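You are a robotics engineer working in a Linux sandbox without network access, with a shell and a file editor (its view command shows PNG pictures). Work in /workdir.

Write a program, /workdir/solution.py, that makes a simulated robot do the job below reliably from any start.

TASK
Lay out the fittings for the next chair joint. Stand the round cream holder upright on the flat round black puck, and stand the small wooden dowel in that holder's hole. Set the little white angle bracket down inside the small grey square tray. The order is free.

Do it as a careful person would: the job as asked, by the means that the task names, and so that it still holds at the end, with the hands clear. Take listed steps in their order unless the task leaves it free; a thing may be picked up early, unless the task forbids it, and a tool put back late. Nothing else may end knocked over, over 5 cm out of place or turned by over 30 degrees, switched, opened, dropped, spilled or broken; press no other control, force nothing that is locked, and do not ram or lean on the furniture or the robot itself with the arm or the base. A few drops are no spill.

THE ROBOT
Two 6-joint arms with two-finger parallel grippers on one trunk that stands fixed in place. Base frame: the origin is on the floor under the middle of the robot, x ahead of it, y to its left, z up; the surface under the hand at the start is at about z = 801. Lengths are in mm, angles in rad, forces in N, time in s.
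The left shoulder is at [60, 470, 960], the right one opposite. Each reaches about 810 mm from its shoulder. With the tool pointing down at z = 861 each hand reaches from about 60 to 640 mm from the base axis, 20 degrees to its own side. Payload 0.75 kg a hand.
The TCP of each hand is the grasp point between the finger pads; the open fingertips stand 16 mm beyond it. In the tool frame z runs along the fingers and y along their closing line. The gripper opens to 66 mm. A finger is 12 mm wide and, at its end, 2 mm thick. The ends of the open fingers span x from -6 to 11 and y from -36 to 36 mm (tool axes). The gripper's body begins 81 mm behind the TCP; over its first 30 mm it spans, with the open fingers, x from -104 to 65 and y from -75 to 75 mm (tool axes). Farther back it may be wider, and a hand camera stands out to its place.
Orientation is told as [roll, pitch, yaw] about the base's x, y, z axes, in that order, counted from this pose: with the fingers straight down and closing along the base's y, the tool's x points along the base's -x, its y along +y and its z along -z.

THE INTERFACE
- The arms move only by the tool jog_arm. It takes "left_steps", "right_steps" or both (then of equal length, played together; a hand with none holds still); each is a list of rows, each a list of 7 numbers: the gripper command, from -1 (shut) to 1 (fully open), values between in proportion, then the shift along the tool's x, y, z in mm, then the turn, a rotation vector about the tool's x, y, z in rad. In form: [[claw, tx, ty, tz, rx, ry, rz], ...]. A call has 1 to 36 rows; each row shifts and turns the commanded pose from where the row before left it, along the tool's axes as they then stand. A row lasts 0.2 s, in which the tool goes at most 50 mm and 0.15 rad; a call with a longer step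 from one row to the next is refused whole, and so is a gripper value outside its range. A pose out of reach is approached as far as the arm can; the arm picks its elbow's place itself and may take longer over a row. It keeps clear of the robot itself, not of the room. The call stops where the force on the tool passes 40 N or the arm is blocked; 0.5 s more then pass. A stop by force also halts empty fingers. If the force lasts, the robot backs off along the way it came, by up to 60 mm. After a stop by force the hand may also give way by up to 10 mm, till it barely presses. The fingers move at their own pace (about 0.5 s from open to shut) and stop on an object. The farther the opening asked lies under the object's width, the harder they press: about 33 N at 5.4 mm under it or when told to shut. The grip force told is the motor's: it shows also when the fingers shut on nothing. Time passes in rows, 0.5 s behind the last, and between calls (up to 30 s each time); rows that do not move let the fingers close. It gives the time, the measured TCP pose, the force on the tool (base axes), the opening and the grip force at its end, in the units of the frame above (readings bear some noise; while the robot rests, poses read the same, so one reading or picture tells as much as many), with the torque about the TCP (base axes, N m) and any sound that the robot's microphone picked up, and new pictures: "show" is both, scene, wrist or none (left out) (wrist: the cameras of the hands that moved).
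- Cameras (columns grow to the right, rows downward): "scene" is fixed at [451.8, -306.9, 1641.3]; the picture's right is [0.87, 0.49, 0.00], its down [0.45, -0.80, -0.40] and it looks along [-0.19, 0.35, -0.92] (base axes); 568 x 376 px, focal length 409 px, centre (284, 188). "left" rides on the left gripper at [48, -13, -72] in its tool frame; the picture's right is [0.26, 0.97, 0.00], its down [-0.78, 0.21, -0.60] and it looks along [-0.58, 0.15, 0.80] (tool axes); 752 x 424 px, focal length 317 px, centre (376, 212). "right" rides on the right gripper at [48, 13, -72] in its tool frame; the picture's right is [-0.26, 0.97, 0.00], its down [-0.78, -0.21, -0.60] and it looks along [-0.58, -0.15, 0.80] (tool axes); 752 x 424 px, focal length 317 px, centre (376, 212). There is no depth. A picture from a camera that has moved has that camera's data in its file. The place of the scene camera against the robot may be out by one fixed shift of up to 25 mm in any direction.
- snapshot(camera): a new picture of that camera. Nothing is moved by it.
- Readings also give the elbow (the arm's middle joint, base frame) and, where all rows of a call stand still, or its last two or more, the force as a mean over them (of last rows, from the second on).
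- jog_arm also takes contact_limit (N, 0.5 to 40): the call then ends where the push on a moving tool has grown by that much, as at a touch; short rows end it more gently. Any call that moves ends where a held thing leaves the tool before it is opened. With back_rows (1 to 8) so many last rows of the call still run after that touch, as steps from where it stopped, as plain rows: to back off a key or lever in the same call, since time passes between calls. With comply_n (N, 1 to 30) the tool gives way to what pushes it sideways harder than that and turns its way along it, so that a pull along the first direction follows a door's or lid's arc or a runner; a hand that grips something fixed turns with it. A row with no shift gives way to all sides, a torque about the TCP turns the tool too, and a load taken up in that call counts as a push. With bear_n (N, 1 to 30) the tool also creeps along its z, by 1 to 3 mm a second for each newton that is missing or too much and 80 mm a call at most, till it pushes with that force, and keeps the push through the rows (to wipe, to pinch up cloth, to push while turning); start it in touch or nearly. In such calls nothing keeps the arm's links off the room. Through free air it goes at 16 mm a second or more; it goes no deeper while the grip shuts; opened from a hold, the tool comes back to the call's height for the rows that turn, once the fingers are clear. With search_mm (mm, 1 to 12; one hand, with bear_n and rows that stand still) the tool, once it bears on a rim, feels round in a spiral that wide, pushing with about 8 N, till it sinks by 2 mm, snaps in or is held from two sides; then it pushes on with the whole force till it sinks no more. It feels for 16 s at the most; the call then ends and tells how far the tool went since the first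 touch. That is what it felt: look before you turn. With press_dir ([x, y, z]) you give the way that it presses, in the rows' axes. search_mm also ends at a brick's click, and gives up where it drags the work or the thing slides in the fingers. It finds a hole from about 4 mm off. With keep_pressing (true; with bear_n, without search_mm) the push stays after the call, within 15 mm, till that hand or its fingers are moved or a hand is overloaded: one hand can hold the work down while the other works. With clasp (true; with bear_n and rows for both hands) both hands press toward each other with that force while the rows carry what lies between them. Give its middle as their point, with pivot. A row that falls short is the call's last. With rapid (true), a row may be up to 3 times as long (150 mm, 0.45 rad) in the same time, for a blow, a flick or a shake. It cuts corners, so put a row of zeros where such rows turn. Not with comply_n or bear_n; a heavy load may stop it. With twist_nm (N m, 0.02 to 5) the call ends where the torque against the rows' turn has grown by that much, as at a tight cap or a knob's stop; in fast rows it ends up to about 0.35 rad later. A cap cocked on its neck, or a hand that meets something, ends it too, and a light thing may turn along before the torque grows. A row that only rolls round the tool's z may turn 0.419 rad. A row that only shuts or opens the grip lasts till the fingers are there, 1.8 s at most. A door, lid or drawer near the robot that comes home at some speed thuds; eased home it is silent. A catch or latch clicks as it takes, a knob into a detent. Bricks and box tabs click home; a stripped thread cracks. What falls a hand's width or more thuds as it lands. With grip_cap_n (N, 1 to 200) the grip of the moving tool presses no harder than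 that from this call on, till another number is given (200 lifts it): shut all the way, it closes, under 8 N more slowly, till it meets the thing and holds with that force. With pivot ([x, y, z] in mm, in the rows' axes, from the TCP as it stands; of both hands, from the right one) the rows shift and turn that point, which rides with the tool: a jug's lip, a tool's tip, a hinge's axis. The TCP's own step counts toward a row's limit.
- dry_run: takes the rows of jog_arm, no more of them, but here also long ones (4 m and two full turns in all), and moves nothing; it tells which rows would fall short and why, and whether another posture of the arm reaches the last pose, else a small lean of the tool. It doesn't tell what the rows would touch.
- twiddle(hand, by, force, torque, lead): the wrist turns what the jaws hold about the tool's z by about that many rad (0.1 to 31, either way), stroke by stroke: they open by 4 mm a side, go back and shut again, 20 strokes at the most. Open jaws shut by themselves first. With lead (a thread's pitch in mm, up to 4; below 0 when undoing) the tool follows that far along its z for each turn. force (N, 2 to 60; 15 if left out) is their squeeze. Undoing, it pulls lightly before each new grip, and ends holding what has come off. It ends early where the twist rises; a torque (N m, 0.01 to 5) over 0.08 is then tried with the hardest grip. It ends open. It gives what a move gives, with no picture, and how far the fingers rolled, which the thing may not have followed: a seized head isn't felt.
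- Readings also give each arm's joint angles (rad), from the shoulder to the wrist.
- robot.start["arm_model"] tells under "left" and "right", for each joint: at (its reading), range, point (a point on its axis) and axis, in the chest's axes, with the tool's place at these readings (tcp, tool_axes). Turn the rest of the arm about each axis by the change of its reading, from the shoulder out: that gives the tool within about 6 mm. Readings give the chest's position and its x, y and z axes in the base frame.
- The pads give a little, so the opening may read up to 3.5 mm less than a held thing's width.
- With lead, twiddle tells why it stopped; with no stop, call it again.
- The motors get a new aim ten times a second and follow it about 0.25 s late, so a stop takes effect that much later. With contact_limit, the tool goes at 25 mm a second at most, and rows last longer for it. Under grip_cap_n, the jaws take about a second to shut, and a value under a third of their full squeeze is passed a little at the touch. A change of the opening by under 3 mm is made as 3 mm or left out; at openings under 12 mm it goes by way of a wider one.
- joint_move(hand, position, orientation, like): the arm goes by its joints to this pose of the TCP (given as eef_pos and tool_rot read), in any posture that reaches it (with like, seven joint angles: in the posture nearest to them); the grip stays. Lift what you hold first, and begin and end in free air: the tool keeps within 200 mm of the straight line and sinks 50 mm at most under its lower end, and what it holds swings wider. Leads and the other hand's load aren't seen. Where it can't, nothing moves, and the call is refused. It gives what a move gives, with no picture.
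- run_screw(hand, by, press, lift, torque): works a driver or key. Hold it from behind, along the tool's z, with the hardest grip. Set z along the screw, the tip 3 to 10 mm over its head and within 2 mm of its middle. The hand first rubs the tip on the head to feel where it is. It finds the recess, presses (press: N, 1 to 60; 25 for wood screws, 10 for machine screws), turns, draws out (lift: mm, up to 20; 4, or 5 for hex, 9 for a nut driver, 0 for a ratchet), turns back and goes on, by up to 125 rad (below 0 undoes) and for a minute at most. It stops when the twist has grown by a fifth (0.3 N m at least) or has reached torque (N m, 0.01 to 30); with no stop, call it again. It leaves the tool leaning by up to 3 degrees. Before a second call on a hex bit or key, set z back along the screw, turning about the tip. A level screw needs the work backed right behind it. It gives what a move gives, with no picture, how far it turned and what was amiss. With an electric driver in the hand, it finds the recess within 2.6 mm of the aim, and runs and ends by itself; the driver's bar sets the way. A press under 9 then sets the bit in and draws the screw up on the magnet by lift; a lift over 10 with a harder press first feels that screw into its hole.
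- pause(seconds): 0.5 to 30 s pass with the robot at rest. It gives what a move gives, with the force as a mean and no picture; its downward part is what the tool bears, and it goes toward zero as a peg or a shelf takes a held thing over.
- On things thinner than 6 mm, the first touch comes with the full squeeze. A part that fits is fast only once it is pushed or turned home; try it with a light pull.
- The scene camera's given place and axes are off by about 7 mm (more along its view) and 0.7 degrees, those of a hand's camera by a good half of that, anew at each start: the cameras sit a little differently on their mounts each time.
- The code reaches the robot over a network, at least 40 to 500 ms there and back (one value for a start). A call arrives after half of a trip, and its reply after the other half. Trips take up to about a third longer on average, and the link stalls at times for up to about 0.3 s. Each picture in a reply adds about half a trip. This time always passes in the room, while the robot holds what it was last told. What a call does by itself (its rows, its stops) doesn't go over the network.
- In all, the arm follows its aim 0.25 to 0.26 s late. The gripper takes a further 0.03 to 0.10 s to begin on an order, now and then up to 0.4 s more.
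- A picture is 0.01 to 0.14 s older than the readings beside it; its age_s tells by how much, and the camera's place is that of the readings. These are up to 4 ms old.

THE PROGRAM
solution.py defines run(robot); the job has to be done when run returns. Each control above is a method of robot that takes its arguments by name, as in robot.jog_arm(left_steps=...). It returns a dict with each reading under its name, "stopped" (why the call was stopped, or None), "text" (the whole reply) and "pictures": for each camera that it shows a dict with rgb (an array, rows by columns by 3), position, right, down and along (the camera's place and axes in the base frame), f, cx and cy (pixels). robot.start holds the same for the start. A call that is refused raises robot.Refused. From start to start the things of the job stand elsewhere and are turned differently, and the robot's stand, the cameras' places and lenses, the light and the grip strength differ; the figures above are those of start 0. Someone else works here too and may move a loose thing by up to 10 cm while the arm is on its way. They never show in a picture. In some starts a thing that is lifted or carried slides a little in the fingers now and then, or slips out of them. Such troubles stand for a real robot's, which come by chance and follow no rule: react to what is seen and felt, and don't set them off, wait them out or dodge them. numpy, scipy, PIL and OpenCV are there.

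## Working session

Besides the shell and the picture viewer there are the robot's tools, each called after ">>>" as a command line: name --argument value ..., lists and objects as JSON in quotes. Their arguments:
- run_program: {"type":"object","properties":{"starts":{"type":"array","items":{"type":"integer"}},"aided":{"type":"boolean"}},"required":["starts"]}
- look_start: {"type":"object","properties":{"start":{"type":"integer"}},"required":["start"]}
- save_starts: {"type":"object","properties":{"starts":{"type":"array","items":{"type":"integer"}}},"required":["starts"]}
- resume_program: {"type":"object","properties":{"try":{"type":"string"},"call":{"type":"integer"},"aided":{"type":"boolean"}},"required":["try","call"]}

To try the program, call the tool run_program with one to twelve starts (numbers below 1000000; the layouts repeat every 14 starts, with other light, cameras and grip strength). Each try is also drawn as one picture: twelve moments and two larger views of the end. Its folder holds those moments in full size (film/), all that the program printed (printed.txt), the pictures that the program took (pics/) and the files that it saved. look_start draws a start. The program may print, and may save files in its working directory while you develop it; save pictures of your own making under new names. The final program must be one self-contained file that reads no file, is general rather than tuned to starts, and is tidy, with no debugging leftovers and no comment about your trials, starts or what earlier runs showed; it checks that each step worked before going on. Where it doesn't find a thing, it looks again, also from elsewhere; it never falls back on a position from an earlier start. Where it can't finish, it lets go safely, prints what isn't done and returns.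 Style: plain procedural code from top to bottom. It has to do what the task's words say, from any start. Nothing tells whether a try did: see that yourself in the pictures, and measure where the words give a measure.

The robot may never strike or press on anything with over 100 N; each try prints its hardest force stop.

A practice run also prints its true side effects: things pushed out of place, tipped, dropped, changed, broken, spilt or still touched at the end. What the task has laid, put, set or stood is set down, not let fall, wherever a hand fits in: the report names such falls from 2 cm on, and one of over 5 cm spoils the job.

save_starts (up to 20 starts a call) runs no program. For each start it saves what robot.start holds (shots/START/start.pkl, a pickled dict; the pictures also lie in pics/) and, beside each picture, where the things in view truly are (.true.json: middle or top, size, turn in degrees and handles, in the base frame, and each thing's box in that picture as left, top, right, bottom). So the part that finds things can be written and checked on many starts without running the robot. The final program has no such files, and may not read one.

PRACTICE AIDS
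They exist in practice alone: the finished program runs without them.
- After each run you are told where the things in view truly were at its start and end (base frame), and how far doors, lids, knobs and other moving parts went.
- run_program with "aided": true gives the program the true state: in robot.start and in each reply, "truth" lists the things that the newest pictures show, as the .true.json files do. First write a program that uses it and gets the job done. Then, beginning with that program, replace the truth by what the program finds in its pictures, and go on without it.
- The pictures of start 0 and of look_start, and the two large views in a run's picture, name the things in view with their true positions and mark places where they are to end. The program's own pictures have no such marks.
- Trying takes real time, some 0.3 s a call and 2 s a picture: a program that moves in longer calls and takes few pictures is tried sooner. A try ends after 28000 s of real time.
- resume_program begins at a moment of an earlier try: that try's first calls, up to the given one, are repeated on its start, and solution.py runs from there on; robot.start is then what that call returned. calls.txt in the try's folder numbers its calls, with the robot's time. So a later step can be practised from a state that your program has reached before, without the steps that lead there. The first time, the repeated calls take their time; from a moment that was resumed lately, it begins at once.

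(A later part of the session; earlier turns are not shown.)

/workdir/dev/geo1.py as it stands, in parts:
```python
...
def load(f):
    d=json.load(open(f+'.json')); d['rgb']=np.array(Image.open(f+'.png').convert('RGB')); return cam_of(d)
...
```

```bash
cd /workdir
cd dev; cat > st1.py <<'EOF'
import pickle,json,numpy as np
np.set_printoptions(linewidth=200,suppress=True,precision=2)
S={}
for s in range(60):
    r=pickle.load(open(f'../shots/{s}/start.pkl','rb'))
    a=r['pictures']['scene']['rgb'].astype(float)
    for t in json.load(open(f'../shots/{s}/pics/000_scene.true.json'))['things']:
        if 'box' not in t: continue
        l,u,rr,b=t['box']; big=a[max(u-12,0):b+12,max(l-12,0):rr+12].reshape(-1,3); bg=np.median(big,0); L0=bg.mean()
        px=a[u:b+1,l:rr+1].reshape(-1,3); L=px.mean(1)
        sel=px[L>L0+.6*(np.percentile(L,95)-L0)] if 'puck' not in t['name'] else px[L<np.percentile(L,60)]
        m=np.median(sel,0); y=lambda c:(c[0]+c[1])/2-c[2]
        S.setdefault(t['name'],[]).append([L0,y(bg),m.mean(),m.mean()/L0,y(m),y(m)-y(bg),y(m)-y(bg)*m.mean()/L0,m[0]-m[1],m[0]-m[1]-(bg[0]-bg[1])*m.mean()/L0,*t['centre'][:2]])
print('L0 y0 L L/L0 Y Y-y0 Y-k*y0 RG RG-k x y')
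for n,v in S.items():
    print(n,len(v)); print(np.percentile(v,[0,5,50,95,100],axis=0))
EOF
python3 st1.py
```

```text
L0 y0 L L/L0 Y Y-y0 Y-k*y0 RG RG-k x y
dowel holder 1 60
[[ 24.33  -4.5   85.67   2.28  17.5   17.    15.74  -1.    -3.63 279.   -82.  ]
 [ 53.58  -3.   165.93   2.46  26.49  29.48  24.94   0.98  -1.38 279.   -82.  ]
 [ 73.     1.25 204.83   2.76  36.88  35.75  32.78   8.75   2.75 377.    64.  ]
 [ 90.15   7.5  226.89   3.17  48.52  42.5   40.07  17.05   7.08 494.   120.  ]
 [101.33   9.5  240.83   3.52  55.    45.5   42.45  21.     7.77 494.   120.  ]]
locating puck 60
[[ 25.    -5.    14.33   0.57  -3.5   -1.5   -0.7   -2.    -1.31 514.   -93.  ]
 [ 55.77  -3.05  36.28   0.64  -1.52  -0.52   0.13  -1.05  -0.51 514.   -93.  ]
 [ 69.33   0.5   49.5    0.71   1.5    0.5    0.99   2.     0.32 569.5  -29.  ]
 [ 87.82   7.    64.08   0.75   6.02   2.     1.85   5.     1.29 632.    83.  ]
 [110.67   9.    82.33   0.77   8.5    3.     1.98   7.     1.72 632.    83.  ]]
wooden dowel 59
[[ 27.33  -6.    93.     2.23  28.5   28.    26.8    0.   -15.93 380.   100.  ]
 [ 59.07  -2.65 169.73   2.49  45.4   44.45  36.36   4.45  -0.97 380.   100.  ]
 [ 76.33   1.5  211.     2.72  56.75  56.    52.37  26.    18.63 380.   150.  ]
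 [ 93.23   6.6  236.28   3.03  71.05  64.07  63.43  34.1   27.47 430.   200.  ]
 [106.33   8.5  238.67   3.4   72.5   66.5   65.58  42.    30.28 430.   200.  ]]
seat bracket 59
[[  24.33   -6.    106.67    2.44   -6.5    -6.    -18.21   -6.    -14.3   224.   -310.  ]
 [  52.63   -3.05  195.2     2.99   -3.     -2.05  -10.68   -4.    -13.09  224.   -310.  ]
 [  70.33    1.    235.67    3.41    5.      5.      3.31    3.     -3.06  357.   -187.  ]
 [  85.03    6.05  255.      3.77   16.65   13.     10.52   11.      1.61  504.    -75.  ]
 [ 104.      7.5   255.      4.38   20.5    14.     14.98   16.      5.36  504.    -75.  ]]
bracket tray 60
[[  26.33   -4.5    60.33    1.78  -10.     -5.5    -6.61   -6.     -7.01  360.   -259.  ]
 [  55.6    -3.05  129.63    1.92   -5.57   -3.5    -4.88   -4.     -4.78  360.   -259.  ]
 [  75.      0.5   160.33    2.12    1.25    0.62   -0.91    2.75   -2.01  415.5  -106.5 ]
 [  91.33    7.    196.03    2.49   10.55    4.02    2.27    8.52    0.81  492.    -18.  ]
 [ 114.      8.5   208.33    2.74   13.      6.      4.37   11.      1.35  492.    -18.  ]]
taped riser block 5
[[ 46.67  -3.    71.     1.36  -3.     0.    -0.28   0.     0.   552.   562.  ]
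 [ 46.8   -2.6   71.27   1.39  -2.6    0.    -0.15   0.     0.   552.   562.  ]
 [ 53.    -0.5   74.67   1.55   1.     1.5    1.64   2.     0.4  552.   562.  ]
 [ 56.     3.3   87.6    1.59   5.4    2.4    2.16   3.6    0.79 552.   562.  ]
 [ 56.67   4.    89.     1.6    6.     2.5    2.25   4.     0.86 552.   562.  ]]
long spacer block 1
[[ 126.67    1.    244.      1.93   30.     29.     28.07   -2.      1.85  520.   -536.  ]
 [ 126.67    1.    244.      1.93   30.     29.     28.07   -2.      1.85  520.   -536.  ]
 [ 126.67    1.    244.      1.93   30.     29.     28.07   -2.      1.85  520.   -536.  ]
 [ 126.67    1.    244.      1.93   30.     29.     28.07   -2.      1.85  520.   -536.  ]
 [ 126.67    1.    244.      1.93   30.     29.     28.07   -2.      1.85  520.   -536.  ]]
```

```bash
cd /workdir; ls; for f in dev/base.py dev/arm.py dev/vis0.py; do echo "=== $f"; cat $f; done
```

```text
dev
m.png
m_scene.png
m_wrist.png
pics
runs
shots
solution.py
start0
=== dev/base.py
import numpy as np, pickle, os
from scipy.spatial.transform import Rotation as Rot
R0=np.diag([-1.,1,-1])
def rpy(r): return Rot.from_euler('xyz',r).as_matrix()@R0
LOG=[]
class S: pass
def pose(r,h): return np.array(r[h+'_eef_pos'],float), rpy(r[h+'_tool_rot'])
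def init(robot):
    S.robot=robot; S.last=robot.start; S.cmd={h:pose(robot.start,h) for h in('left','right')}; S.grip={'left':1.,'right':1.}
    LOG.clear(); LOG.append(dict(tag='start',r=robot.start))
def goto(h,p,R,tag='',show=None,step=40,astep=.14,hold=0,grip=None,**kw):
    p0,Ra=S.cmd[h]; p=np.array(p,float)
    if grip is not None: S.grip[h]=grip
    rv=Rot.from_matrix(Ra.T@R).as_rotvec()
    n=int(max(1,np.ceil(np.linalg.norm(p-p0)/step),np.ceil(np.linalg.norm(rv)/astep)))
    rows=[];Rc=Ra
    for i in range(n):
        rows.append([S.grip[h],*(Rc.T@(p-p0)/n),*(rv/n)]); Rc=Rc@Rot.from_rotvec(rv/n).as_matrix()
    rows+=[[S.grip[h],0,0,0,0,0,0]]*hold
    rows=[[float(x) for x in r] for r in rows]
    if show: kw['show']=show
    r=S.robot.jog_arm(**{h+'_steps':rows},**kw); S.last=r; S.cmd[h]=(p,R)
    pm,Rm=pose(r,h)
    print(f"{tag:10s} {h[0]} t={r['clock']:.1f} cmd",p.round(1),'err',(pm-p).round(1),'rerr',np.degrees(Rot.from_matrix(Rm@R.T).as_rotvec()).round(1),'F',r[h+'_contact_force'],'w',r[h+'_grip_width'],r[h+'_finger_force'],r['stopped'] or '')
    LOG.append(dict(tag=tag,r=r,h=h,cmd=(p,R)))
    return r
def snap(c,tag=''):
    r=S.robot.snapshot(camera=c); LOG.append(dict(tag=tag,r=r)); return r
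def save(): pickle.dump(LOG,open('log.pkl','wb'))
def truth(r,name):
    return [t for t in r['truth'] if t['name']==name][0]
def pause(h,s=.5,tag='pause'):
    r=S.robot.pause(seconds=s); p,R=S.cmd[h]; pm,Rm=pose(r,h); S.last=r
    print(f"{tag:10s} {h[0]} t={r['clock']:.1f} cmd",p.round(1),'err',(pm-p).round(1),'rerr',np.degrees(Rot.from_matrix(Rm@R.T).as_rotvec()).round(1),'F',r[h+'_contact_force'],'w',r[h+'_grip_width'],r[h+'_finger_force'],r['stopped'] or '')
    LOG.append(dict(tag=tag,r=r,h=h,cmd=(p,R))); return r
=== dev/arm.py
def Rz(a): c,s=np.cos(a),np.sin(a); return np.array([[c,-s,0],[s,c,0],[0,0,1.]])
def Ry(a): c,s=np.cos(a),np.sin(a); return np.array([[c,0,s],[0,1.,0],[-s,0,c]])
SG={'left':-1,'right':1}
def tilt(yaw,phi): return Rz(yaw)@Ry(np.pi-phi)
def aik(h,p,R):
    s=SG[h]; w=np.array(p)-200*R[:,2]-[60,-470*s,960]
    r=np.hypot(*w[:2]); d=np.linalg.norm(w); U,F=305.9,300.
    if d>U+F-1: return []
    hd=np.arctan2(w[1],w[0]); up=np.arctan2(r,w[2])-np.arccos((U*U+d*d-F*F)/(2*U*d)); fo=np.arctan2(r,w[2])+np.arccos((F*F+d*d-U*U)/(2*F*d))
    W=(Rz(hd)@Ry(fo)).T@R; out=[]
    for k in (1,-1):
        b=k*np.arccos(np.clip(W[2,2],-1,1)); a=np.arctan2(k*W[1,2],k*W[0,2]); c=np.arctan2(k*W[2,1],-k*W[2,0])
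        out.append(np.array([s*hd,up-.197,0,fo-up+.197,s*a,b,s*c]))
    return out
def jmove(h,p,R,tag='jm',k=None):
    sols=aik(h,p,R); cur=np.array(S.last[h+'_joint angles'])
    q=min(sols,key=lambda q:np.abs(q-cur).sum()) if k is None else sols[k]
    t0=S.last['clock']
    r=S.robot.joint_move(hand=h,position=[float(x) for x in p],orientation=[float(x) for x in Rot.from_matrix(R@R0).as_euler('xyz')],like=[float(x) for x in q])
    S.last=r; S.cmd[h]=(np.array(p,float),R); pm,Rm=pose(r,h)
    print(f"{tag:10s} {h[0]} dt={r['clock']-t0:.1f} cmd",np.round(p,1),'err',(pm-p).round(1),'rerr',np.degrees(Rot.from_matrix(Rm@R.T).as_rotvec()).round(1),'q',q.round(2),r[h+'_joint angles'],r['stopped'] or '')
    LOG.append(dict(tag=tag,r=r,h=h,cmd=S.cmd[h])); return r
def head(h,p): return np.arctan2(p[1]+470*SG[h],p[0]-60)
=== dev/vis0.py
import numpy as np, cv2
from scipy.spatial.transform import Rotation as Rot
def rot(v): return cv2.Rodrigues(np.asarray(v,float))[0]
def cam_of(pic):
    R=np.array([pic['right'],pic['down'],pic['along']],float).T
    u,_,v=np.linalg.svd(R)
    return dict(p=np.array(pic['position'],float),R=u@v,f=pic['f'],c=np.array([pic['cx'],pic['cy']])-0.5,rgb=pic['rgb'])
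def project(cam,P):
    X=(np.asarray(P)-cam['p'])@cam['R']
    return cam['f']*X[...,:2]/np.maximum(X[...,2:],1)+cam['c']
def lathe(profile,n=40):
    a=np.arange(n)*2*np.pi/n
    return np.vstack([np.c_[r*np.cos(a),r*np.sin(a),np.full(n,z)] for r,z in profile])
def box(x,y,z): return np.array([[a,b,c] for a in x for b in y for c in z],float)
def outline(cam,parts,R,t,step=3.):
    hulls=[]
    for V in parts:
        W=V@R.T+t; uv=project(cam,W)
        i=cv2.convexHull(uv.astype(np.float32),returnPoints=False)[:,0]
        a=uv[i]; e=np.roll(a,-1,0)-a; L=np.linalg.norm(e,axis=1)+1e-9
        n=np.c_[e[:,1],-e[:,0]]/L[:,None]
        hulls.append((W[i],a,n,L))
    P=[];N=[]
    for k,(W,a,n,L) in enumerate(hulls):
        cum=np.r_[0,np.cumsum(L)]; s=np.arange(.5*step,cum[-1],step); j=np.searchsorted(cum,s)-1
        p=W[j]+((s-cum[j])/L[j])[:,None]*(np.roll(W,-1,0)[j]-W[j]); uv=project(cam,p); keep=np.ones(len(p),bool)
        for m,(_,b,nb,_) in enumerate(hulls):
            if m!=k: keep&=((uv+n[j]*1.5)@nb.T-(b*nb).sum(1)).max(1)>0
        P.append(p[keep]);N.append(n[j][keep])
    return np.vstack(P),np.vstack(N)
def edges(feat,uv,n,span):
    s=np.arange(-span-1,span+1.01,.5)
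    xy=(uv[:,None]+s[None,:,None]*n[:,None]).astype(np.float32)
    prof=cv2.remap(feat,xy[...,0],xy[...,1],cv2.INTER_CUBIC,borderMode=cv2.BORDER_REPLICATE)
    g=prof[:,:-2]-prof[:,2:]; s=s[1:-1]
    k=1+np.argmax((g*np.exp(-.5*(s/span)**2))[:,1:-1],1); r=np.arange(len(k))
    a,b,c=g[r,k-1],g[r,k],g[r,k+1]
    return s[k]+.5*np.clip(.5*(c-a)/np.maximum(2*b-a-c,1e-6),-1,1),b
def features(rgb):
    b=rgb.astype(np.float32)
    return cv2.GaussianBlur((b[...,0]+b[...,1])/2-b[...,2],(0,0),1.0), cv2.GaussianBlur(b.mean(2),(0,0),.8)
def draw(img,cam,parts,R,t,col=(255,0,0),sc=1):
    P,N=outline(cam,parts,R,t,2)
    for u in (project(cam,P)+.5)*sc:
        if 0<=u[0]<img.shape[1] and 0<=u[1]<img.shape[0]: img[int(u[1]),int(u[0])]=col
```

```bash
cd /workdir; for f in dev/geo1.py dev/geo2.py dev/st1.py dev/mont.py solution.py; do echo "=== $f"; cat $f; done; cat shots/0/pics/000_scene.true.json; cat shots/0/pics/000_scene.json
```

```text
=== dev/geo1.py
import pickle,json,sys
from vis0 import *
from PIL import Image
from scipy.optimize import least_squares
np.set_printoptions(linewidth=200,suppress=True,precision=2)
def load(f):
    d=json.load(open(f+'.json')); d['rgb']=np.array(Image.open(f+'.png').convert('RGB')); return cam_of(d)
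def holder(g):
    rf,hf,rn,c1,c2=21.25,*g
    return [lathe([(rf-c1,0),(rf,c1),(rf,hf-c1),(rf-c1,hf)]),lathe([(rn,hf),(rn,35-c2),(rn-c2,35)])]
views=[('../runs/005_start8/pics/'+n,[421,15,801]) for n in ['012_left','020_left','015_right','016_right']]+[('../runs/002_start0/pics/'+n,[322,64,801]) for n in ['008_left','051_left']]
cams=[load(v[0]) for v in views]; F=[features(c['rgb'])[0] for c in cams]
g=np.array([14,11.5,.7,.7]); X=[np.r_[v[1],0,0].astype(float) for v in views]
def pose(x): return rot([x[3],x[4],0]),x[:3]
for it,span in enumerate([30,20,12,8,5,3,3,2,2,2]):
    obs=[]
    for c,f,x in zip(cams,F,X):
        P,N=outline(c,holder(g),*pose(x)); uv=project(c,P); ok=(uv>4).all(1)&(uv<[747,419]).all(1)
        d,w=edges(f,uv[ok],N[ok],span); obs.append((uv[ok]+d[:,None]*N[ok])[w>.4*np.median(w)])
    def sdf(c,parts,R,t,q):
        o=[]
        for V in parts:
            uv=project(c,V@R.T+t); a=uv[cv2.convexHull(uv.astype(np.float32),returnPoints=False)[:,0]]; e=np.roll(a,-1,0)-a; n=np.c_[e[:,1],-e[:,0]]/np.linalg.norm(e,axis=1)[:,None]
            o.append((q@n.T-(a*n).sum(1)).max(1))
        return np.min(o,0)
    def res(z):
        gg=z[:4] if it>3 else g
        return np.concatenate([sdf(c,holder(gg),*pose(z[4+5*i:9+5*i]),obs[i]) for i,c in enumerate(cams)]+[z[7::5]*10,z[8::5]*10])
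    s=least_squares(res,np.r_[g,np.ravel(X)],loss='cauchy',f_scale=span/4,diff_step=None,x_scale='jac'); g=s.x[:4] if it>3 else g; X=s.x[4:].reshape(-1,5)
print(g,np.median(abs(s.fun)))
ims=[]
for c,x,v in zip(cams,X,views):
    R,t=pose(x); E=R.T
    print(v[0][-9:],'app',x[:3]-v[1],'tilt',np.degrees(x[3:]),'cam err', np.array(v[1])-E@(t-c['p'])-c['p'])
    im=cv2.resize(c['rgb'],None,fx=3,fy=3,interpolation=cv2.INTER_CUBIC); draw(im,c,holder(g),R,t,sc=3); u=(project(c,t+[0,0,17])*3).astype(int); im=np.pad(im,((300,300),(300,300),(0,0))); ims.append(im[u[1]+50:u[1]+550,u[0]+50:u[0]+550])
Image.fromarray(np.vstack([np.hstack(ims[:3]),np.hstack(ims[3:])])).save('../m.png')
=== dev/geo2.py
import pickle,json,sys
from vis0 import *
from base import pose
from PIL import Image
from scipy.optimize import least_squares
np.set_printoptions(linewidth=200,suppress=True,precision=2)
V=[]
def tc(r,h):
    p,R=pose(r,h); c=cam_of(r['pictures'][h]); c['p']=(c['p']-p)@R; c['R']=R.T@c['R']; return c
for s in range(20):
    r=pickle.load(open(f'../shots/{s}/start.pkl','rb'))
    for h in ['left','right']: V.append((tc(r,h),r[h+'_grip_width'],len(V)))
for e in pickle.load(open('../runs/005_start8/log.pkl','rb')):
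    if e['tag']=='fing' and e['r'][e['h']+'_grip_width']>5: V.append((tc(e['r'],e['h']),e['r'][e['h']+'_grip_width'],16+(e['h']=='right')))
def finger(g,w):
    a0,a1,y1,th,b0,b1,T,y0=g; zt=16; th=abs(th)
    F=np.vstack([box([a0,a1],[0,th],[zt]),box([b0,b1],[y1,T],[-25])])+[0,w/2+y0,0]
    return [F,F*[1,-1,1]]
g=np.array([-3,7,0,1.6,-12,18,13,0.]); X=np.zeros((40,6))
def cc(c,x): return dict(c,p=c['p']+x[:3],R=rot(x[3:]/100)@c['R'])
I=np.eye(3);Z=np.zeros(3)
F=[-features(v[0]['rgb'])[1] for v in V]
def sdf(c,parts,q):
    o=[]
    for P in parts:
        uv=project(c,P); a=uv[cv2.convexHull(uv.astype(np.float32),returnPoints=False)[:,0]]; e=np.roll(a,-1,0)-a; n=np.c_[e[:,1],-e[:,0]]/np.linalg.norm(e,axis=1)[:,None]
        o.append((q@n.T-(a*n).sum(1)).max(1))
    return np.min(o,0)
from scipy.sparse import lil_matrix
for i in range(40):
    c,w,k=V[i]; P,N=outline(c,finger(g,w),I,Z,5); ok=P[:,2]>-15; P=P[ok];N=N[ok]
    G=np.array(np.meshgrid(np.arange(-9,9.1,.6),np.arange(-9,9.1,.6),np.arange(-15,15.1,1))).reshape(3,-1).T@c['R'].T
    uv=project(c,P[None]-G[:,None]).astype(np.float32); N=N.astype(np.float32)
    sm=lambda u:cv2.remap(F[i],u[...,0],u[...,1],cv2.INTER_LINEAR)
    sc=np.clip(sm(uv-2.5*N)-sm(uv+2.5*N),-5,15).mean(1); X[i,:3]=G[sc.argmax()]
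for it,span in enumerate([5,4,3,2,2]):
    obs=[]
    for (c,w,k),f in zip(V,F):
        c=cc(c,X[k]); P,N=outline(c,finger(g,w),I,Z,4); uv=project(c,P); ok=(uv>4).all(1)&(uv<[747,419]).all(1)&(P[:,2]>-15)
        d,ww=edges(f,uv[ok],N[ok],span); obs.append((uv[ok]+d[:,None]*N[ok])[ww>.3*np.median(ww)])
    def res(z):
        x=z[8:].reshape(40,6)
        return np.concatenate([sdf(cc(c,x[k]),finger(z[:8],w),o) for (c,w,k),o in zip(V,obs)]+[(x*[.15,.15,.1,4,4,4]).ravel()])
    n=sum(map(len,obs)); Sp=lil_matrix((n+240,248),dtype=int); Sp[:n,:8]=1; i=0
    for (c,w,k),o in zip(V,obs): Sp[i:i+len(o),8+6*k:14+6*k]=1; i+=len(o)
    for j in range(240): Sp[n+j,8+j]=1
    s=least_squares(res,np.r_[g,X.ravel()],loss='soft_l1',f_scale=span/4,jac_sparsity=Sp,x_scale='jac',max_nfev=60); g=s.x[:8]; X=s.x[8:].reshape(40,6)
    print(g,np.median(abs(s.fun)))
print(X.mean(0),X.std(0)); print(np.array([X[i,:3]@V[i][0]['R'] for i in range(40)]).std(0)); print(X[:4]); print(X[16:18]);print(abs(X).max(0))
ims=[]
for i in [0,3,16,17,43,48]:
    c,w,k=V[i]; im=cv2.resize(np.clip(c['rgb']*1.6,0,255).astype(np.uint8),None,fx=1,fy=1); draw(im,cc(c,X[k]),finger(g,w),I,Z); ims.append(im)
Image.fromarray(np.vstack([np.hstack(ims[:3]),np.hstack(ims[3:])])).save('../m.png')

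print(X[0::2].mean(0),X[1::2].mean(0)); np.save('X.npy',X)
=== dev/st1.py
import pickle,json,numpy as np
np.set_printoptions(linewidth=200,suppress=True,precision=2)
S={}
for s in range(60):
    r=pickle.load(open(f'../shots/{s}/start.pkl','rb'))
    a=r['pictures']['scene']['rgb'].astype(float)
    for t in json.load(open(f'../shots/{s}/pics/000_scene.true.json'))['things']:
        if 'box' not in t: continue
        l,u,rr,b=t['box']; big=a[max(u-12,0):b+12,max(l-12,0):rr+12].reshape(-1,3); bg=np.median(big,0); L0=bg.mean()
        px=a[u:b+1,l:rr+1].reshape(-1,3); L=px.mean(1)
        sel=px[L>L0+.6*(np.percentile(L,95)-L0)] if 'puck' not in t['name'] else px[L<np.percentile(L,60)]
        m=np.median(sel,0); y=lambda c:(c[0]+c[1])/2-c[2]
        S.setdefault(t['name'],[]).append([L0,y(bg),m.mean(),m.mean()/L0,y(m),y(m)-y(bg),y(m)-y(bg)*m.mean()/L0,m[0]-m[1],m[0]-m[1]-(bg[0]-bg[1])*m.mean()/L0,*t['centre'][:2]])
print('L0 y0 L L/L0 Y Y-y0 Y-k*y0 RG RG-k x y')
for n,v in S.items():
    print(n,len(v)); print(np.percentile(v,[0,5,50,95,100],axis=0))
=== dev/mont.py
import sys
from PIL import Image, ImageDraw
def mont(files,out,cols=3,crop=None,scale=1):
    ims=[Image.open(f).convert('RGB') for f in files]
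    if crop: ims=[i.crop(crop) for i in ims]
    if scale!=1: ims=[i.resize((int(i.width*scale),int(i.height*scale)),Image.BICUBIC) for i in ims]
    w=max(i.width for i in ims);h=max(i.height for i in ims)
    W=Image.new('RGB',(w*cols,h*((len(ims)+cols-1)//cols)))
    for k,i in enumerate(ims):
        ImageDraw.Draw(i).text((3,3),'/'.join(files[k].split('/')[-3::2]),fill=(0,255,0))
        W.paste(i,(w*(k%cols),h*(k//cols)))
    W.save(out)
if __name__=='__main__':
    mont(sys.argv[1:],'/workdir/m.png')
=== solution.py
import numpy as np, pickle, os
from scipy.spatial.transform import Rotation as Rot
R0=np.diag([-1.,1,-1])
def rpy(r): return Rot.from_euler('xyz',r).as_matrix()@R0
LOG=[]
class S: pass
def pose(r,h): return np.array(r[h+'_eef_pos'],float), rpy(r[h+'_tool_rot'])
def init(robot):
    S.robot=robot; S.last=robot.start; S.cmd={h:pose(robot.start,h) for h in('left','right')}; S.grip={'left':1.,'right':1.}
    LOG.clear(); LOG.append(dict(tag='start',r=robot.start))
def goto(h,p,R,tag='',show=None,step=40,astep=.14,hold=0,grip=None,**kw):
    p0,Ra=S.cmd[h]; p=np.array(p,float)
    if grip is not None: S.grip[h]=grip
    rv=Rot.from_matrix(Ra.T@R).as_rotvec()
    n=int(max(1,np.ceil(np.linalg.norm(p-p0)/step),np.ceil(np.linalg.norm(rv)/astep)))
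    rows=[];Rc=Ra
    for i in range(n):
        rows.append([S.grip[h],*(Rc.T@(p-p0)/n),*(rv/n)]); Rc=Rc@Rot.from_rotvec(rv/n).as_matrix()
    rows+=[[S.grip[h],0,0,0,0,0,0]]*hold
    rows=[[float(x) for x in r] for r in rows]
    if show: kw['show']=show
    r=S.robot.jog_arm(**{h+'_steps':rows},**kw); S.last=r; S.cmd[h]=(p,R)
    pm,Rm=pose(r,h)
    print(f"{tag:10s} {h[0]} t={r['clock']:.1f} cmd",p.round(1),'err',(pm-p).round(1),'rerr',np.degrees(Rot.from_matrix(Rm@R.T).as_rotvec()).round(1),'F',r[h+'_contact_force'],'w',r[h+'_grip_width'],r[h+'_finger_force'],r['stopped'] or '')
    LOG.append(dict(tag=tag,r=r,h=h,cmd=(p,R)))
    return r
def snap(c,tag=''):
    r=S.robot.snapshot(camera=c); LOG.append(dict(tag=tag,r=r)); return r
def save(): pickle.dump(LOG,open('log.pkl','wb'))
def truth(r,name):
    return [t for t in r['truth'] if t['name']==name][0]
def pause(h,s=.5,tag='pause'):
    r=S.robot.pause(seconds=s); p,R=S.cmd[h]; pm,Rm=pose(r,h); S.last=r
    print(f"{tag:10s} {h[0]} t={r['clock']:.1f} cmd",p.round(1),'err',(pm-p).round(1),'rerr',np.degrees(Rot.from_matrix(Rm@R.T).as_rotvec()).round(1),'F',r[h+'_contact_force'],'w',r[h+'_grip_width'],r[h+'_finger_force'],r['stopped'] or '')
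    LOG.append(dict(tag=tag,r=r,h=h,cmd=(p,R))); return r
def Rz(a): c,s=np.cos(a),np.sin(a); return np.array([[c,-s,0],[s,c,0],[0,0,1.]])
def Ry(a): c,s=np.cos(a),np.sin(a); return np.array([[c,0,s],[0,1.,0],[-s,0,c]])
SG={'left':-1,'right':1}
def tilt(yaw,phi): return Rz(yaw)@Ry(np.pi-phi)
def aik(h,p,R):
    s=SG[h]; w=np.array(p)-200*R[:,2]-[60,-470*s,960]
    r=np.hypot(*w[:2]); d=np.linalg.norm(w); U,F=305.9,300.
    if d>U+F-1: return []
    hd=np.arctan2(w[1],w[0]); up=np.arctan2(r,w[2])-np.arccos((U*U+d*d-F*F)/(2*U*d)); fo=np.arctan2(r,w[2])+np.arccos((F*F+d*d-U*U)/(2*F*d))
    W=(Rz(hd)@Ry(fo)).T@R; out=[]
    for k in (1,-1):
        b=k*np.arccos(np.clip(W[2,2],-1,1)); a=np.arctan2(k*W[1,2],k*W[0,2]); c=np.arctan2(k*W[2,1],-k*W[2,0])
        out.append(np.array([s*hd,up-.197,0,fo-up+.197,s*a,b,s*c]))
    return out
def jmove(h,p,R,tag='jm',k=None):
    sols=aik(h,p,R); cur=np.array(S.last[h+'_joint angles'])
    q=min(sols,key=lambda q:np.abs(q-cur).sum()) if k is None else sols[k]
    t0=S.last['clock']
    r=S.robot.joint_move(hand=h,position=[float(x) for x in p],orientation=[float(x) for x in Rot.from_matrix(R@R0).as_euler('xyz')],like=[float(x) for x in q])
    S.last=r; S.cmd[h]=(np.array(p,float),R); pm,Rm=pose(r,h)
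    print(f"{tag:10s} {h[0]} dt={r['clock']-t0:.1f} cmd",np.round(p,1),'err',(pm-p).round(1),'rerr',np.degrees(Rot.from_matrix(Rm@R.T).as_rotvec()).round(1),'q',q.round(2),r[h+'_joint angles'],r['stopped'] or '')
    LOG.append(dict(tag=tag,r=r,h=h,cmd=S.cmd[h])); return r
def head(h,p): return np.arctan2(p[1]+470*SG[h],p[0]-60)
def run(robot):
    init(robot); T={t['name']:np.array(t.get('centre',t.get('top'))) for t in robot.start['truth']}
    d=np.radians
    H=T['dowel holder 1']; 
    def side(h,P,yaw,phi,back,z,tag):
        R=tilt(yaw,phi); p=np.r_[P[:2]-back*np.array([np.cos(yaw),np.sin(yaw)]),z]
        jmove(h,p+[0,0,70],R); goto(h,p,R,tag,step=12,show='wrist'); return p,R
    jmove('right',[250,-330,1050],tilt(0,0))
    h='left'
    for g in [1,.5,0,-.33,-.75,-1,1]:
        goto(h,*S.cmd[h],'fing',grip=g,hold=2,show='wrist')
    p,R=side(h,H,head(h,H)+d(40),d(55),10,870,'holder')
    # observer
    y=head('right',H); Rr=tilt(y,d(35)); pr=np.r_[H[:2]-190*np.array([np.cos(y),np.sin(y)]),900]
    jmove('right',pr+[0,0,70],Rr); goto('right',pr,Rr,'obs',step=12,show='both')
    goto('right',pr+[0,0,30],tilt(y,d(60)),'obs',step=12,show='wrist')
    goto('right',pr+[0,0,100],Rr,'obs',step=12)
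    jmove('right',[250,-330,1050],tilt(0,0))
    goto(h,p+[0,0,-25],R,'holder',step=5,show='wrist')
    goto(h,p+[0,0,100],R,'up',step=20)
    D=T['wooden dowel']; R=tilt(np.pi-.001,d(-30))
    jmove(h,[D[0],D[1],950],R); goto(h,[D[0],D[1],880],R,'dowel',step=12,show='both'); goto(h,[D[0],D[1],835],R,'dowel',step=6,show='wrist')
    goto(h,[D[0],D[1],950],R,'up',step=20)
    jmove(h,[250,330,1050],tilt(0,0))
    h='right'
    for g in [1,.5,0,-.33,-.75,-1,1]:
        goto(h,*S.cmd[h],'fing',grip=g,hold=2,show='wrist')
    for n,z,back in [('locating puck',850,20),('seat bracket',855,20),('bracket tray',850,20)]:
        P=T[n]; p,R=side(h,P,head(h,P)-(0 if n[0]=='l' else d(40)),d(40),back,z,n[:9]); goto(h,p+[0,0,100],R,'up',step=20)
    save()
{"time_s": 0.0, "things": [{"name": "dowel holder 1", "centre": [322.0, 64.0, 819.0], "size": [43.0, 42.0, 35.0], "yaw": -50.0, "tilt": 0, "foot_top_z": [801.0, 836.0], "box": [314, 178, 334, 199]}, {"name": "locating puck", "centre": [520.0, -93.0, 808.0], "size": [47.0, 47.0, 14.0], "yaw": -9.0, "tilt": 0, "foot_top_z": [801.0, 815.0], "box": [364, 282, 388, 307]}, {"name": "wooden dowel", "centre": [380.0, 150.0, 805.0], "size": [8.0, 8.0, 40.0], "yaw": -90.0, "tilt": 90, "foot_top_z": [801.0, 809.0], "box": [355, 165, 372, 176]}, {"name": "hole of dowel holder 1", "top": [322.0, 64.0, 815.0], "size": [10.0, 10.0], "yaw": -50.0}, {"name": "seat bracket", "centre": [362.0, -256.0, 812.0], "size": [22.0, 20.0, 22.0], "yaw": -108.0, "tilt": 0, "foot_top_z": [801.0, 823.0], "box": [260, 320, 275, 336]}, {"name": "bracket nest", "top": [441.0, -238.0, 806.0], "size": [34.0, 38.0], "yaw": -15.0}, {"name": "bracket tray", "centre": [441.0, -238.0, 809.0], "size": [46.0, 50.0, 16.0], "yaw": -15.0, "tilt": 0, "foot_top_z": [801.0, 817.0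], "box": [291, 323, 325, 359]}]}{"position": [451.8, -306.9, 1641.3], "right": [0.8717, 0.49, 0.0], "down": [0.4498, -0.8001, -0.3969], "along": [-0.1945, 0.346, -0.9178], "f": 409.0, "cx": 284.0, "cy": 188.0, "age_s": 0.025}
```

View /workdir/start0/pics/000_scene.png

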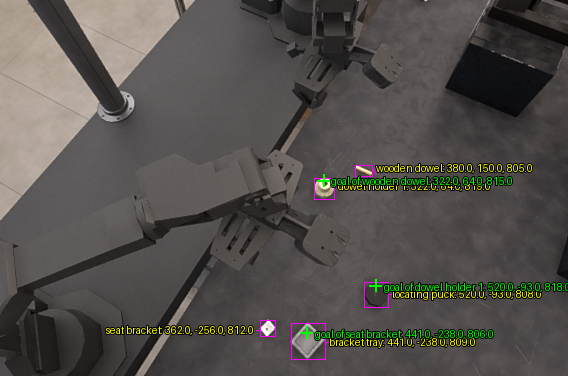

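```bash
cd /workdir; ls runs/005_start8/pics | grep png | tr '\n' ' '; cat runs/005_start8/printed.txt; cd runs/005_start8/pics; python3 ../../../dev/mont.py 012_left.png 015_right.png 016_right.png 020_left.png $(ls *.png | tail -14 | grep -v scene | sed -n '1,2p') $(ls *right.png | tail -3)
```

```text
000_left.png 000_right.png 000_scene.png 002_left.png 003_left.png 004_left.png 006_left.png 007_left.png 008_left.png 009_left.png 012_left.png 015_right.png 015_scene.png 016_right.png 020_left.png 024_left.png 024_scene.png 025_left.png 029_right.png 030_right.png 031_right.png 032_right.png 034_right.png 035_right.png 036_right.png 039_right.png 043_right.png 047_right.png jm         r dt=1.5 cmd [ 250 -330 1050] err [ 1.5  2.4 -4.7] rerr [-0.6  1.  -0.1] q [ 0.64 -0.41  0.    2.01 -0.    1.54  0.64] [0.639, -0.382, 0.0, 2.005, 0.002, 1.539, 0.639] 
fing       l t=2.6 cmd [ 274.5   95.  1074. ] err [-0.4  0.7 -0.1] rerr [ 0.2  0.1 -0. ] F [0.8, -0.9, 0.5] w 66.0 0.0 
fing       l t=4.0 cmd [ 274.5   95.  1074. ] err [-0.1  0.2 -0.2] rerr [ 0.  -0.1 -0. ] F [3.1, -5.5, 4.0] w 50.1 0.0 
fing       l t=5.4 cmd [ 274.5   95.  1074. ] err [-0.4  0.8 -0.2] rerr [ 0.2  0.1 -0. ] F [1.1, -0.7, 0.0] w 33.0 0.2 
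fing       l t=7.0 cmd [ 274.5   95.  1074. ] err [-0.1  0.2 -0.3] rerr [ 0.  -0.1 -0. ] F [3.0, -4.9, 5.3] w 22.0 0.0 
fing       l t=8.4 cmd [ 274.5   95.  1074. ] err [-0.5  0.8 -0.2] rerr [ 0.2  0.1 -0. ] F [0.5, -0.8, 0.7] w 8.1 0.1 
fing       l t=9.8 cmd [ 274.5   95.  1074. ] err [-0.4  0.8 -0.2] rerr [ 0.2  0.1 -0. ] F [0.0, 0.9, 1.0] w 0.0 25.3 
fing       l t=11.4 cmd [ 274.5   95.  1074. ] err [ 0.3 -0.3 -0.2] rerr [-0.1 -0.1  0. ] F [2.6, -3.7, 1.9] w 66.0 0.1 
jm         l dt=2.2 cmd [411.2  17.  940. ] err [ 1.  2. -3.] rerr [0.5 0.4 0.7] q [ 1.14  0.5   0.    1.56 -1.17  0.8   1.69] [1.141, 0.506, 0.0, 1.552, -1.155, 0.812, 1.679] 
holder     l t=15.3 cmd [411.2  17.  870. ] err [ 1.   2.5 -2.9] rerr [0.3 0.3 0.5] F [0.8, -3.0, 5.8] w 66.0 0.1 
jm         r dt=2.0 cmd [ 307.6 -137.4  970. ] err [ 0.3 -1.3  0.4] rerr [-0.3  0.2 -0.2] q [ 0.93 -0.1   0.    2.12  0.    0.51 -0.  ] [0.929, -0.099, 0.0, 2.117, 0.0, 0.52, -0.002] 
obs        r t=19.1 cmd [ 307.6 -137.4  900. ] err [ 0.7 -0.5  0.4] rerr [-0.3  0.1 -0.1] F [2.8, 1.7, 7.2] w 66.0 0.0 
obs        r t=20.5 cmd [ 307.6 -137.4  930. ] err [  0.   -0.5 -12.7] rerr [-1.7  1.2  0.1] F [9.3, 10.0, -6.1] w 66.0 0.1 
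obs        r t=22.3 cmd [ 307.6 -137.4 1000. ] err [ -1.2  -2.5 -14.5] rerr [-1.3  1.1 -0.4] F [-2.2, -4.9, -7.5] w 66.0 0.1 
jm         r dt=1.8 cmd [ 250 -330 1050] err [ -0.9   0.3 -10.5] rerr [-1.3  1.6  0.3] q [ 0.64 -0.41  0.    2.01 -0.    1.54  0.64] [0.639, -0.38, 0.0, 2.023, -0.002, 1.536, 0.634] 
holder     l t=25.7 cmd [411.2  17.  845. ] err [-0.1  2.7 -5. ] rerr [0.6 0.5 0.3] F [-2.4, 4.3, 4.9] w 66.0 0.0 
up         l t=27.7 cmd [411.2  17.  970. ] err [ -1.6   3.  -31.7] rerr [2.9 1.6 0. ] F [0.0, 1.0, -8.8] w 66.0 0.0 
jm         l dt=3.3 cmd [380. 150. 950.] err [ -1.1  -1.4 -17.4] rerr [ 1.7  1.3 -0. ] q [ 0.97  0.18  0.    1.8  -0.55  0.92 -1.89] [0.972, 0.225, 0.0, 1.798, -0.546, 0.915, -1.885] 
dowel      l t=32.7 cmd [380. 150. 880.] err [-1.1  0.1 -0.5] rerr [0.1 0.3 0.1] F [0.9, -2.6, 6.4] w 66.0 0.1 
dowel      l t=35.0 cmd [380. 150. 835.] err [-0.6 -0.4 -0.3] rerr [0.1 0.2 0. ] F [1.1, -3.1, 5.9] w 66.0 0.1 
up         l t=36.8 cmd [380. 150. 950.] err [ -3.3   2.9 -22. ] rerr [ 2.2  1.7 -0.1] F [-1.4, 0.1, -8.5] w 66.0 0.0 
jm         l dt=2.6 cmd [ 250  330 1050] err [ 2.2 -2.2 -5.1] rerr [ 0.7  0.7 -0.4] q [ 0.64 -0.41  0.    2.01 -0.    1.54  0.64] [0.639, -0.382, 0.0, 2.007, -0.002, 1.536, 0.632] 
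fing       r t=40.5 cmd [ 250. -330. 1050.] err [ 0.2  0.4 -6.5] rerr [-1.   1.1  0.1] F [4.2, 2.6, -2.7] w 66.0 0.1 
fing       r t=42.0 cmd [ 250. -330. 1050.] err [ 0.2  0.4 -6.3] rerr [-0.8  1.2  0. ] F [5.6, 2.9, -3.4] w 50.1 0.0 
fing       r t=43.4 cmd [ 250. -330. 1050.] err [ 0.2  0.3 -6.2] rerr [-0.8  1.2  0. ] F [5.6, 3.1, 1.9] w 33.0 0.2 
fing       r t=44.8 cmd [ 250. -330. 1050.] err [-0.1  0.5 -6.4] rerr [-0.8  1.1  0. ] F [5.5, 4.3, 1.3] w 22.0 0.0 
fing       r t=46.2 cmd [ 250. -330. 1050.] err [-0.1  0.5 -6.4] rerr [-0.8  1.1  0.1] F [6.1, 3.2, 0.8] w 8.1 0.0 
fing       r t=47.4 cmd [ 250. -330. 1050.] err [-0.1  0.5 -6.3] rerr [-0.8  1.1  0.1] F [6.6, 2.4, 0.2] w 0.0 25.5 
fing       r t=49.8 cmd [ 250. -330. 1050.] err [-0.1  0.5 -6.2] rerr [-0.8  1.   0.1] F [-2.0, -0.1, -2.4] w 66.0 0.0 
jm         r dt=2.1 cmd [572.2 -69.3 920. ] err [ -3.6  -3.9 -11.1] rerr [-0.9  1.4 -0.1] q [ 0.66  0.67  0.    1.18 -0.    0.59 -0.  ] [0.661, 0.681, 0.0, 1.194, 0.003, 0.599, -0.003] 
locating   r t=53.7 cmd [572.2 -69.3 850. ] err [-0.5 -1.2 -3.3] rerr [-0.4  0.4 -0.1] F [4.6, 2.7, 5.3] w 66.0 0.1 
up         r t=55.3 cmd [572.2 -69.3 950. ] err [ -2.7  -3.4 -39.9] rerr [-2.3  2.8 -0.2] F [-2.3, -1.6, -8.9] w 66.0 0.0 
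jm         r dt=1.9 cmd [327.6 -79.8 925. ] err [  0.   -0.2 -18.1] rerr [-1.8  1.2 -0.1] q [ 1.19  0.25  0.    1.88 -0.86  0.76  1.51] [1.189, 0.29, 0.0, 1.871, -0.843, 0.757, 1.501] 
seat brac  r t=59.0 cmd [327.6 -79.8 855. ] err [ 0.2 -0.5 -0.7] rerr [-0.1  0.3 -0.2] F [0.0, 2.2, 5.5] w 66.0 0.0 
up         r t=60.5 cmd [327.6 -79.8 955. ] err [ -2.1  -3.9 -24.1] rerr [-2.5  1.3  0. ] F [-0.2, -0.7, -10.3] w 66.0 0.1 
jm         r dt=1.4 cmd [ 419.2 -228.3  920. ] err [ -1.9   0.5 -14.8] rerr [-1.6  1.4  0. ] q [ 0.84  0.15  0.    2.04 -0.91  0.74  1.61] [0.845, 0.188, 0.0, 2.037, -0.906, 0.744, 1.602] 
bracket t  r t=63.7 cmd [ 419.2 -228.3  850. ] err [-0.4  0.4 -0.5] rerr [ 0.   0.  -0.1] F [1.8, 3.3, 5.8] w 66.0 0.0 
up         r t=65.3 cmd [ 419.2 -228.3  950. ] err [ -3.8  -3.  -20.2] rerr [-1.9  1.7  0.3] F [-1.7, -0.8, -9.4] w 66.0 0.0 
```

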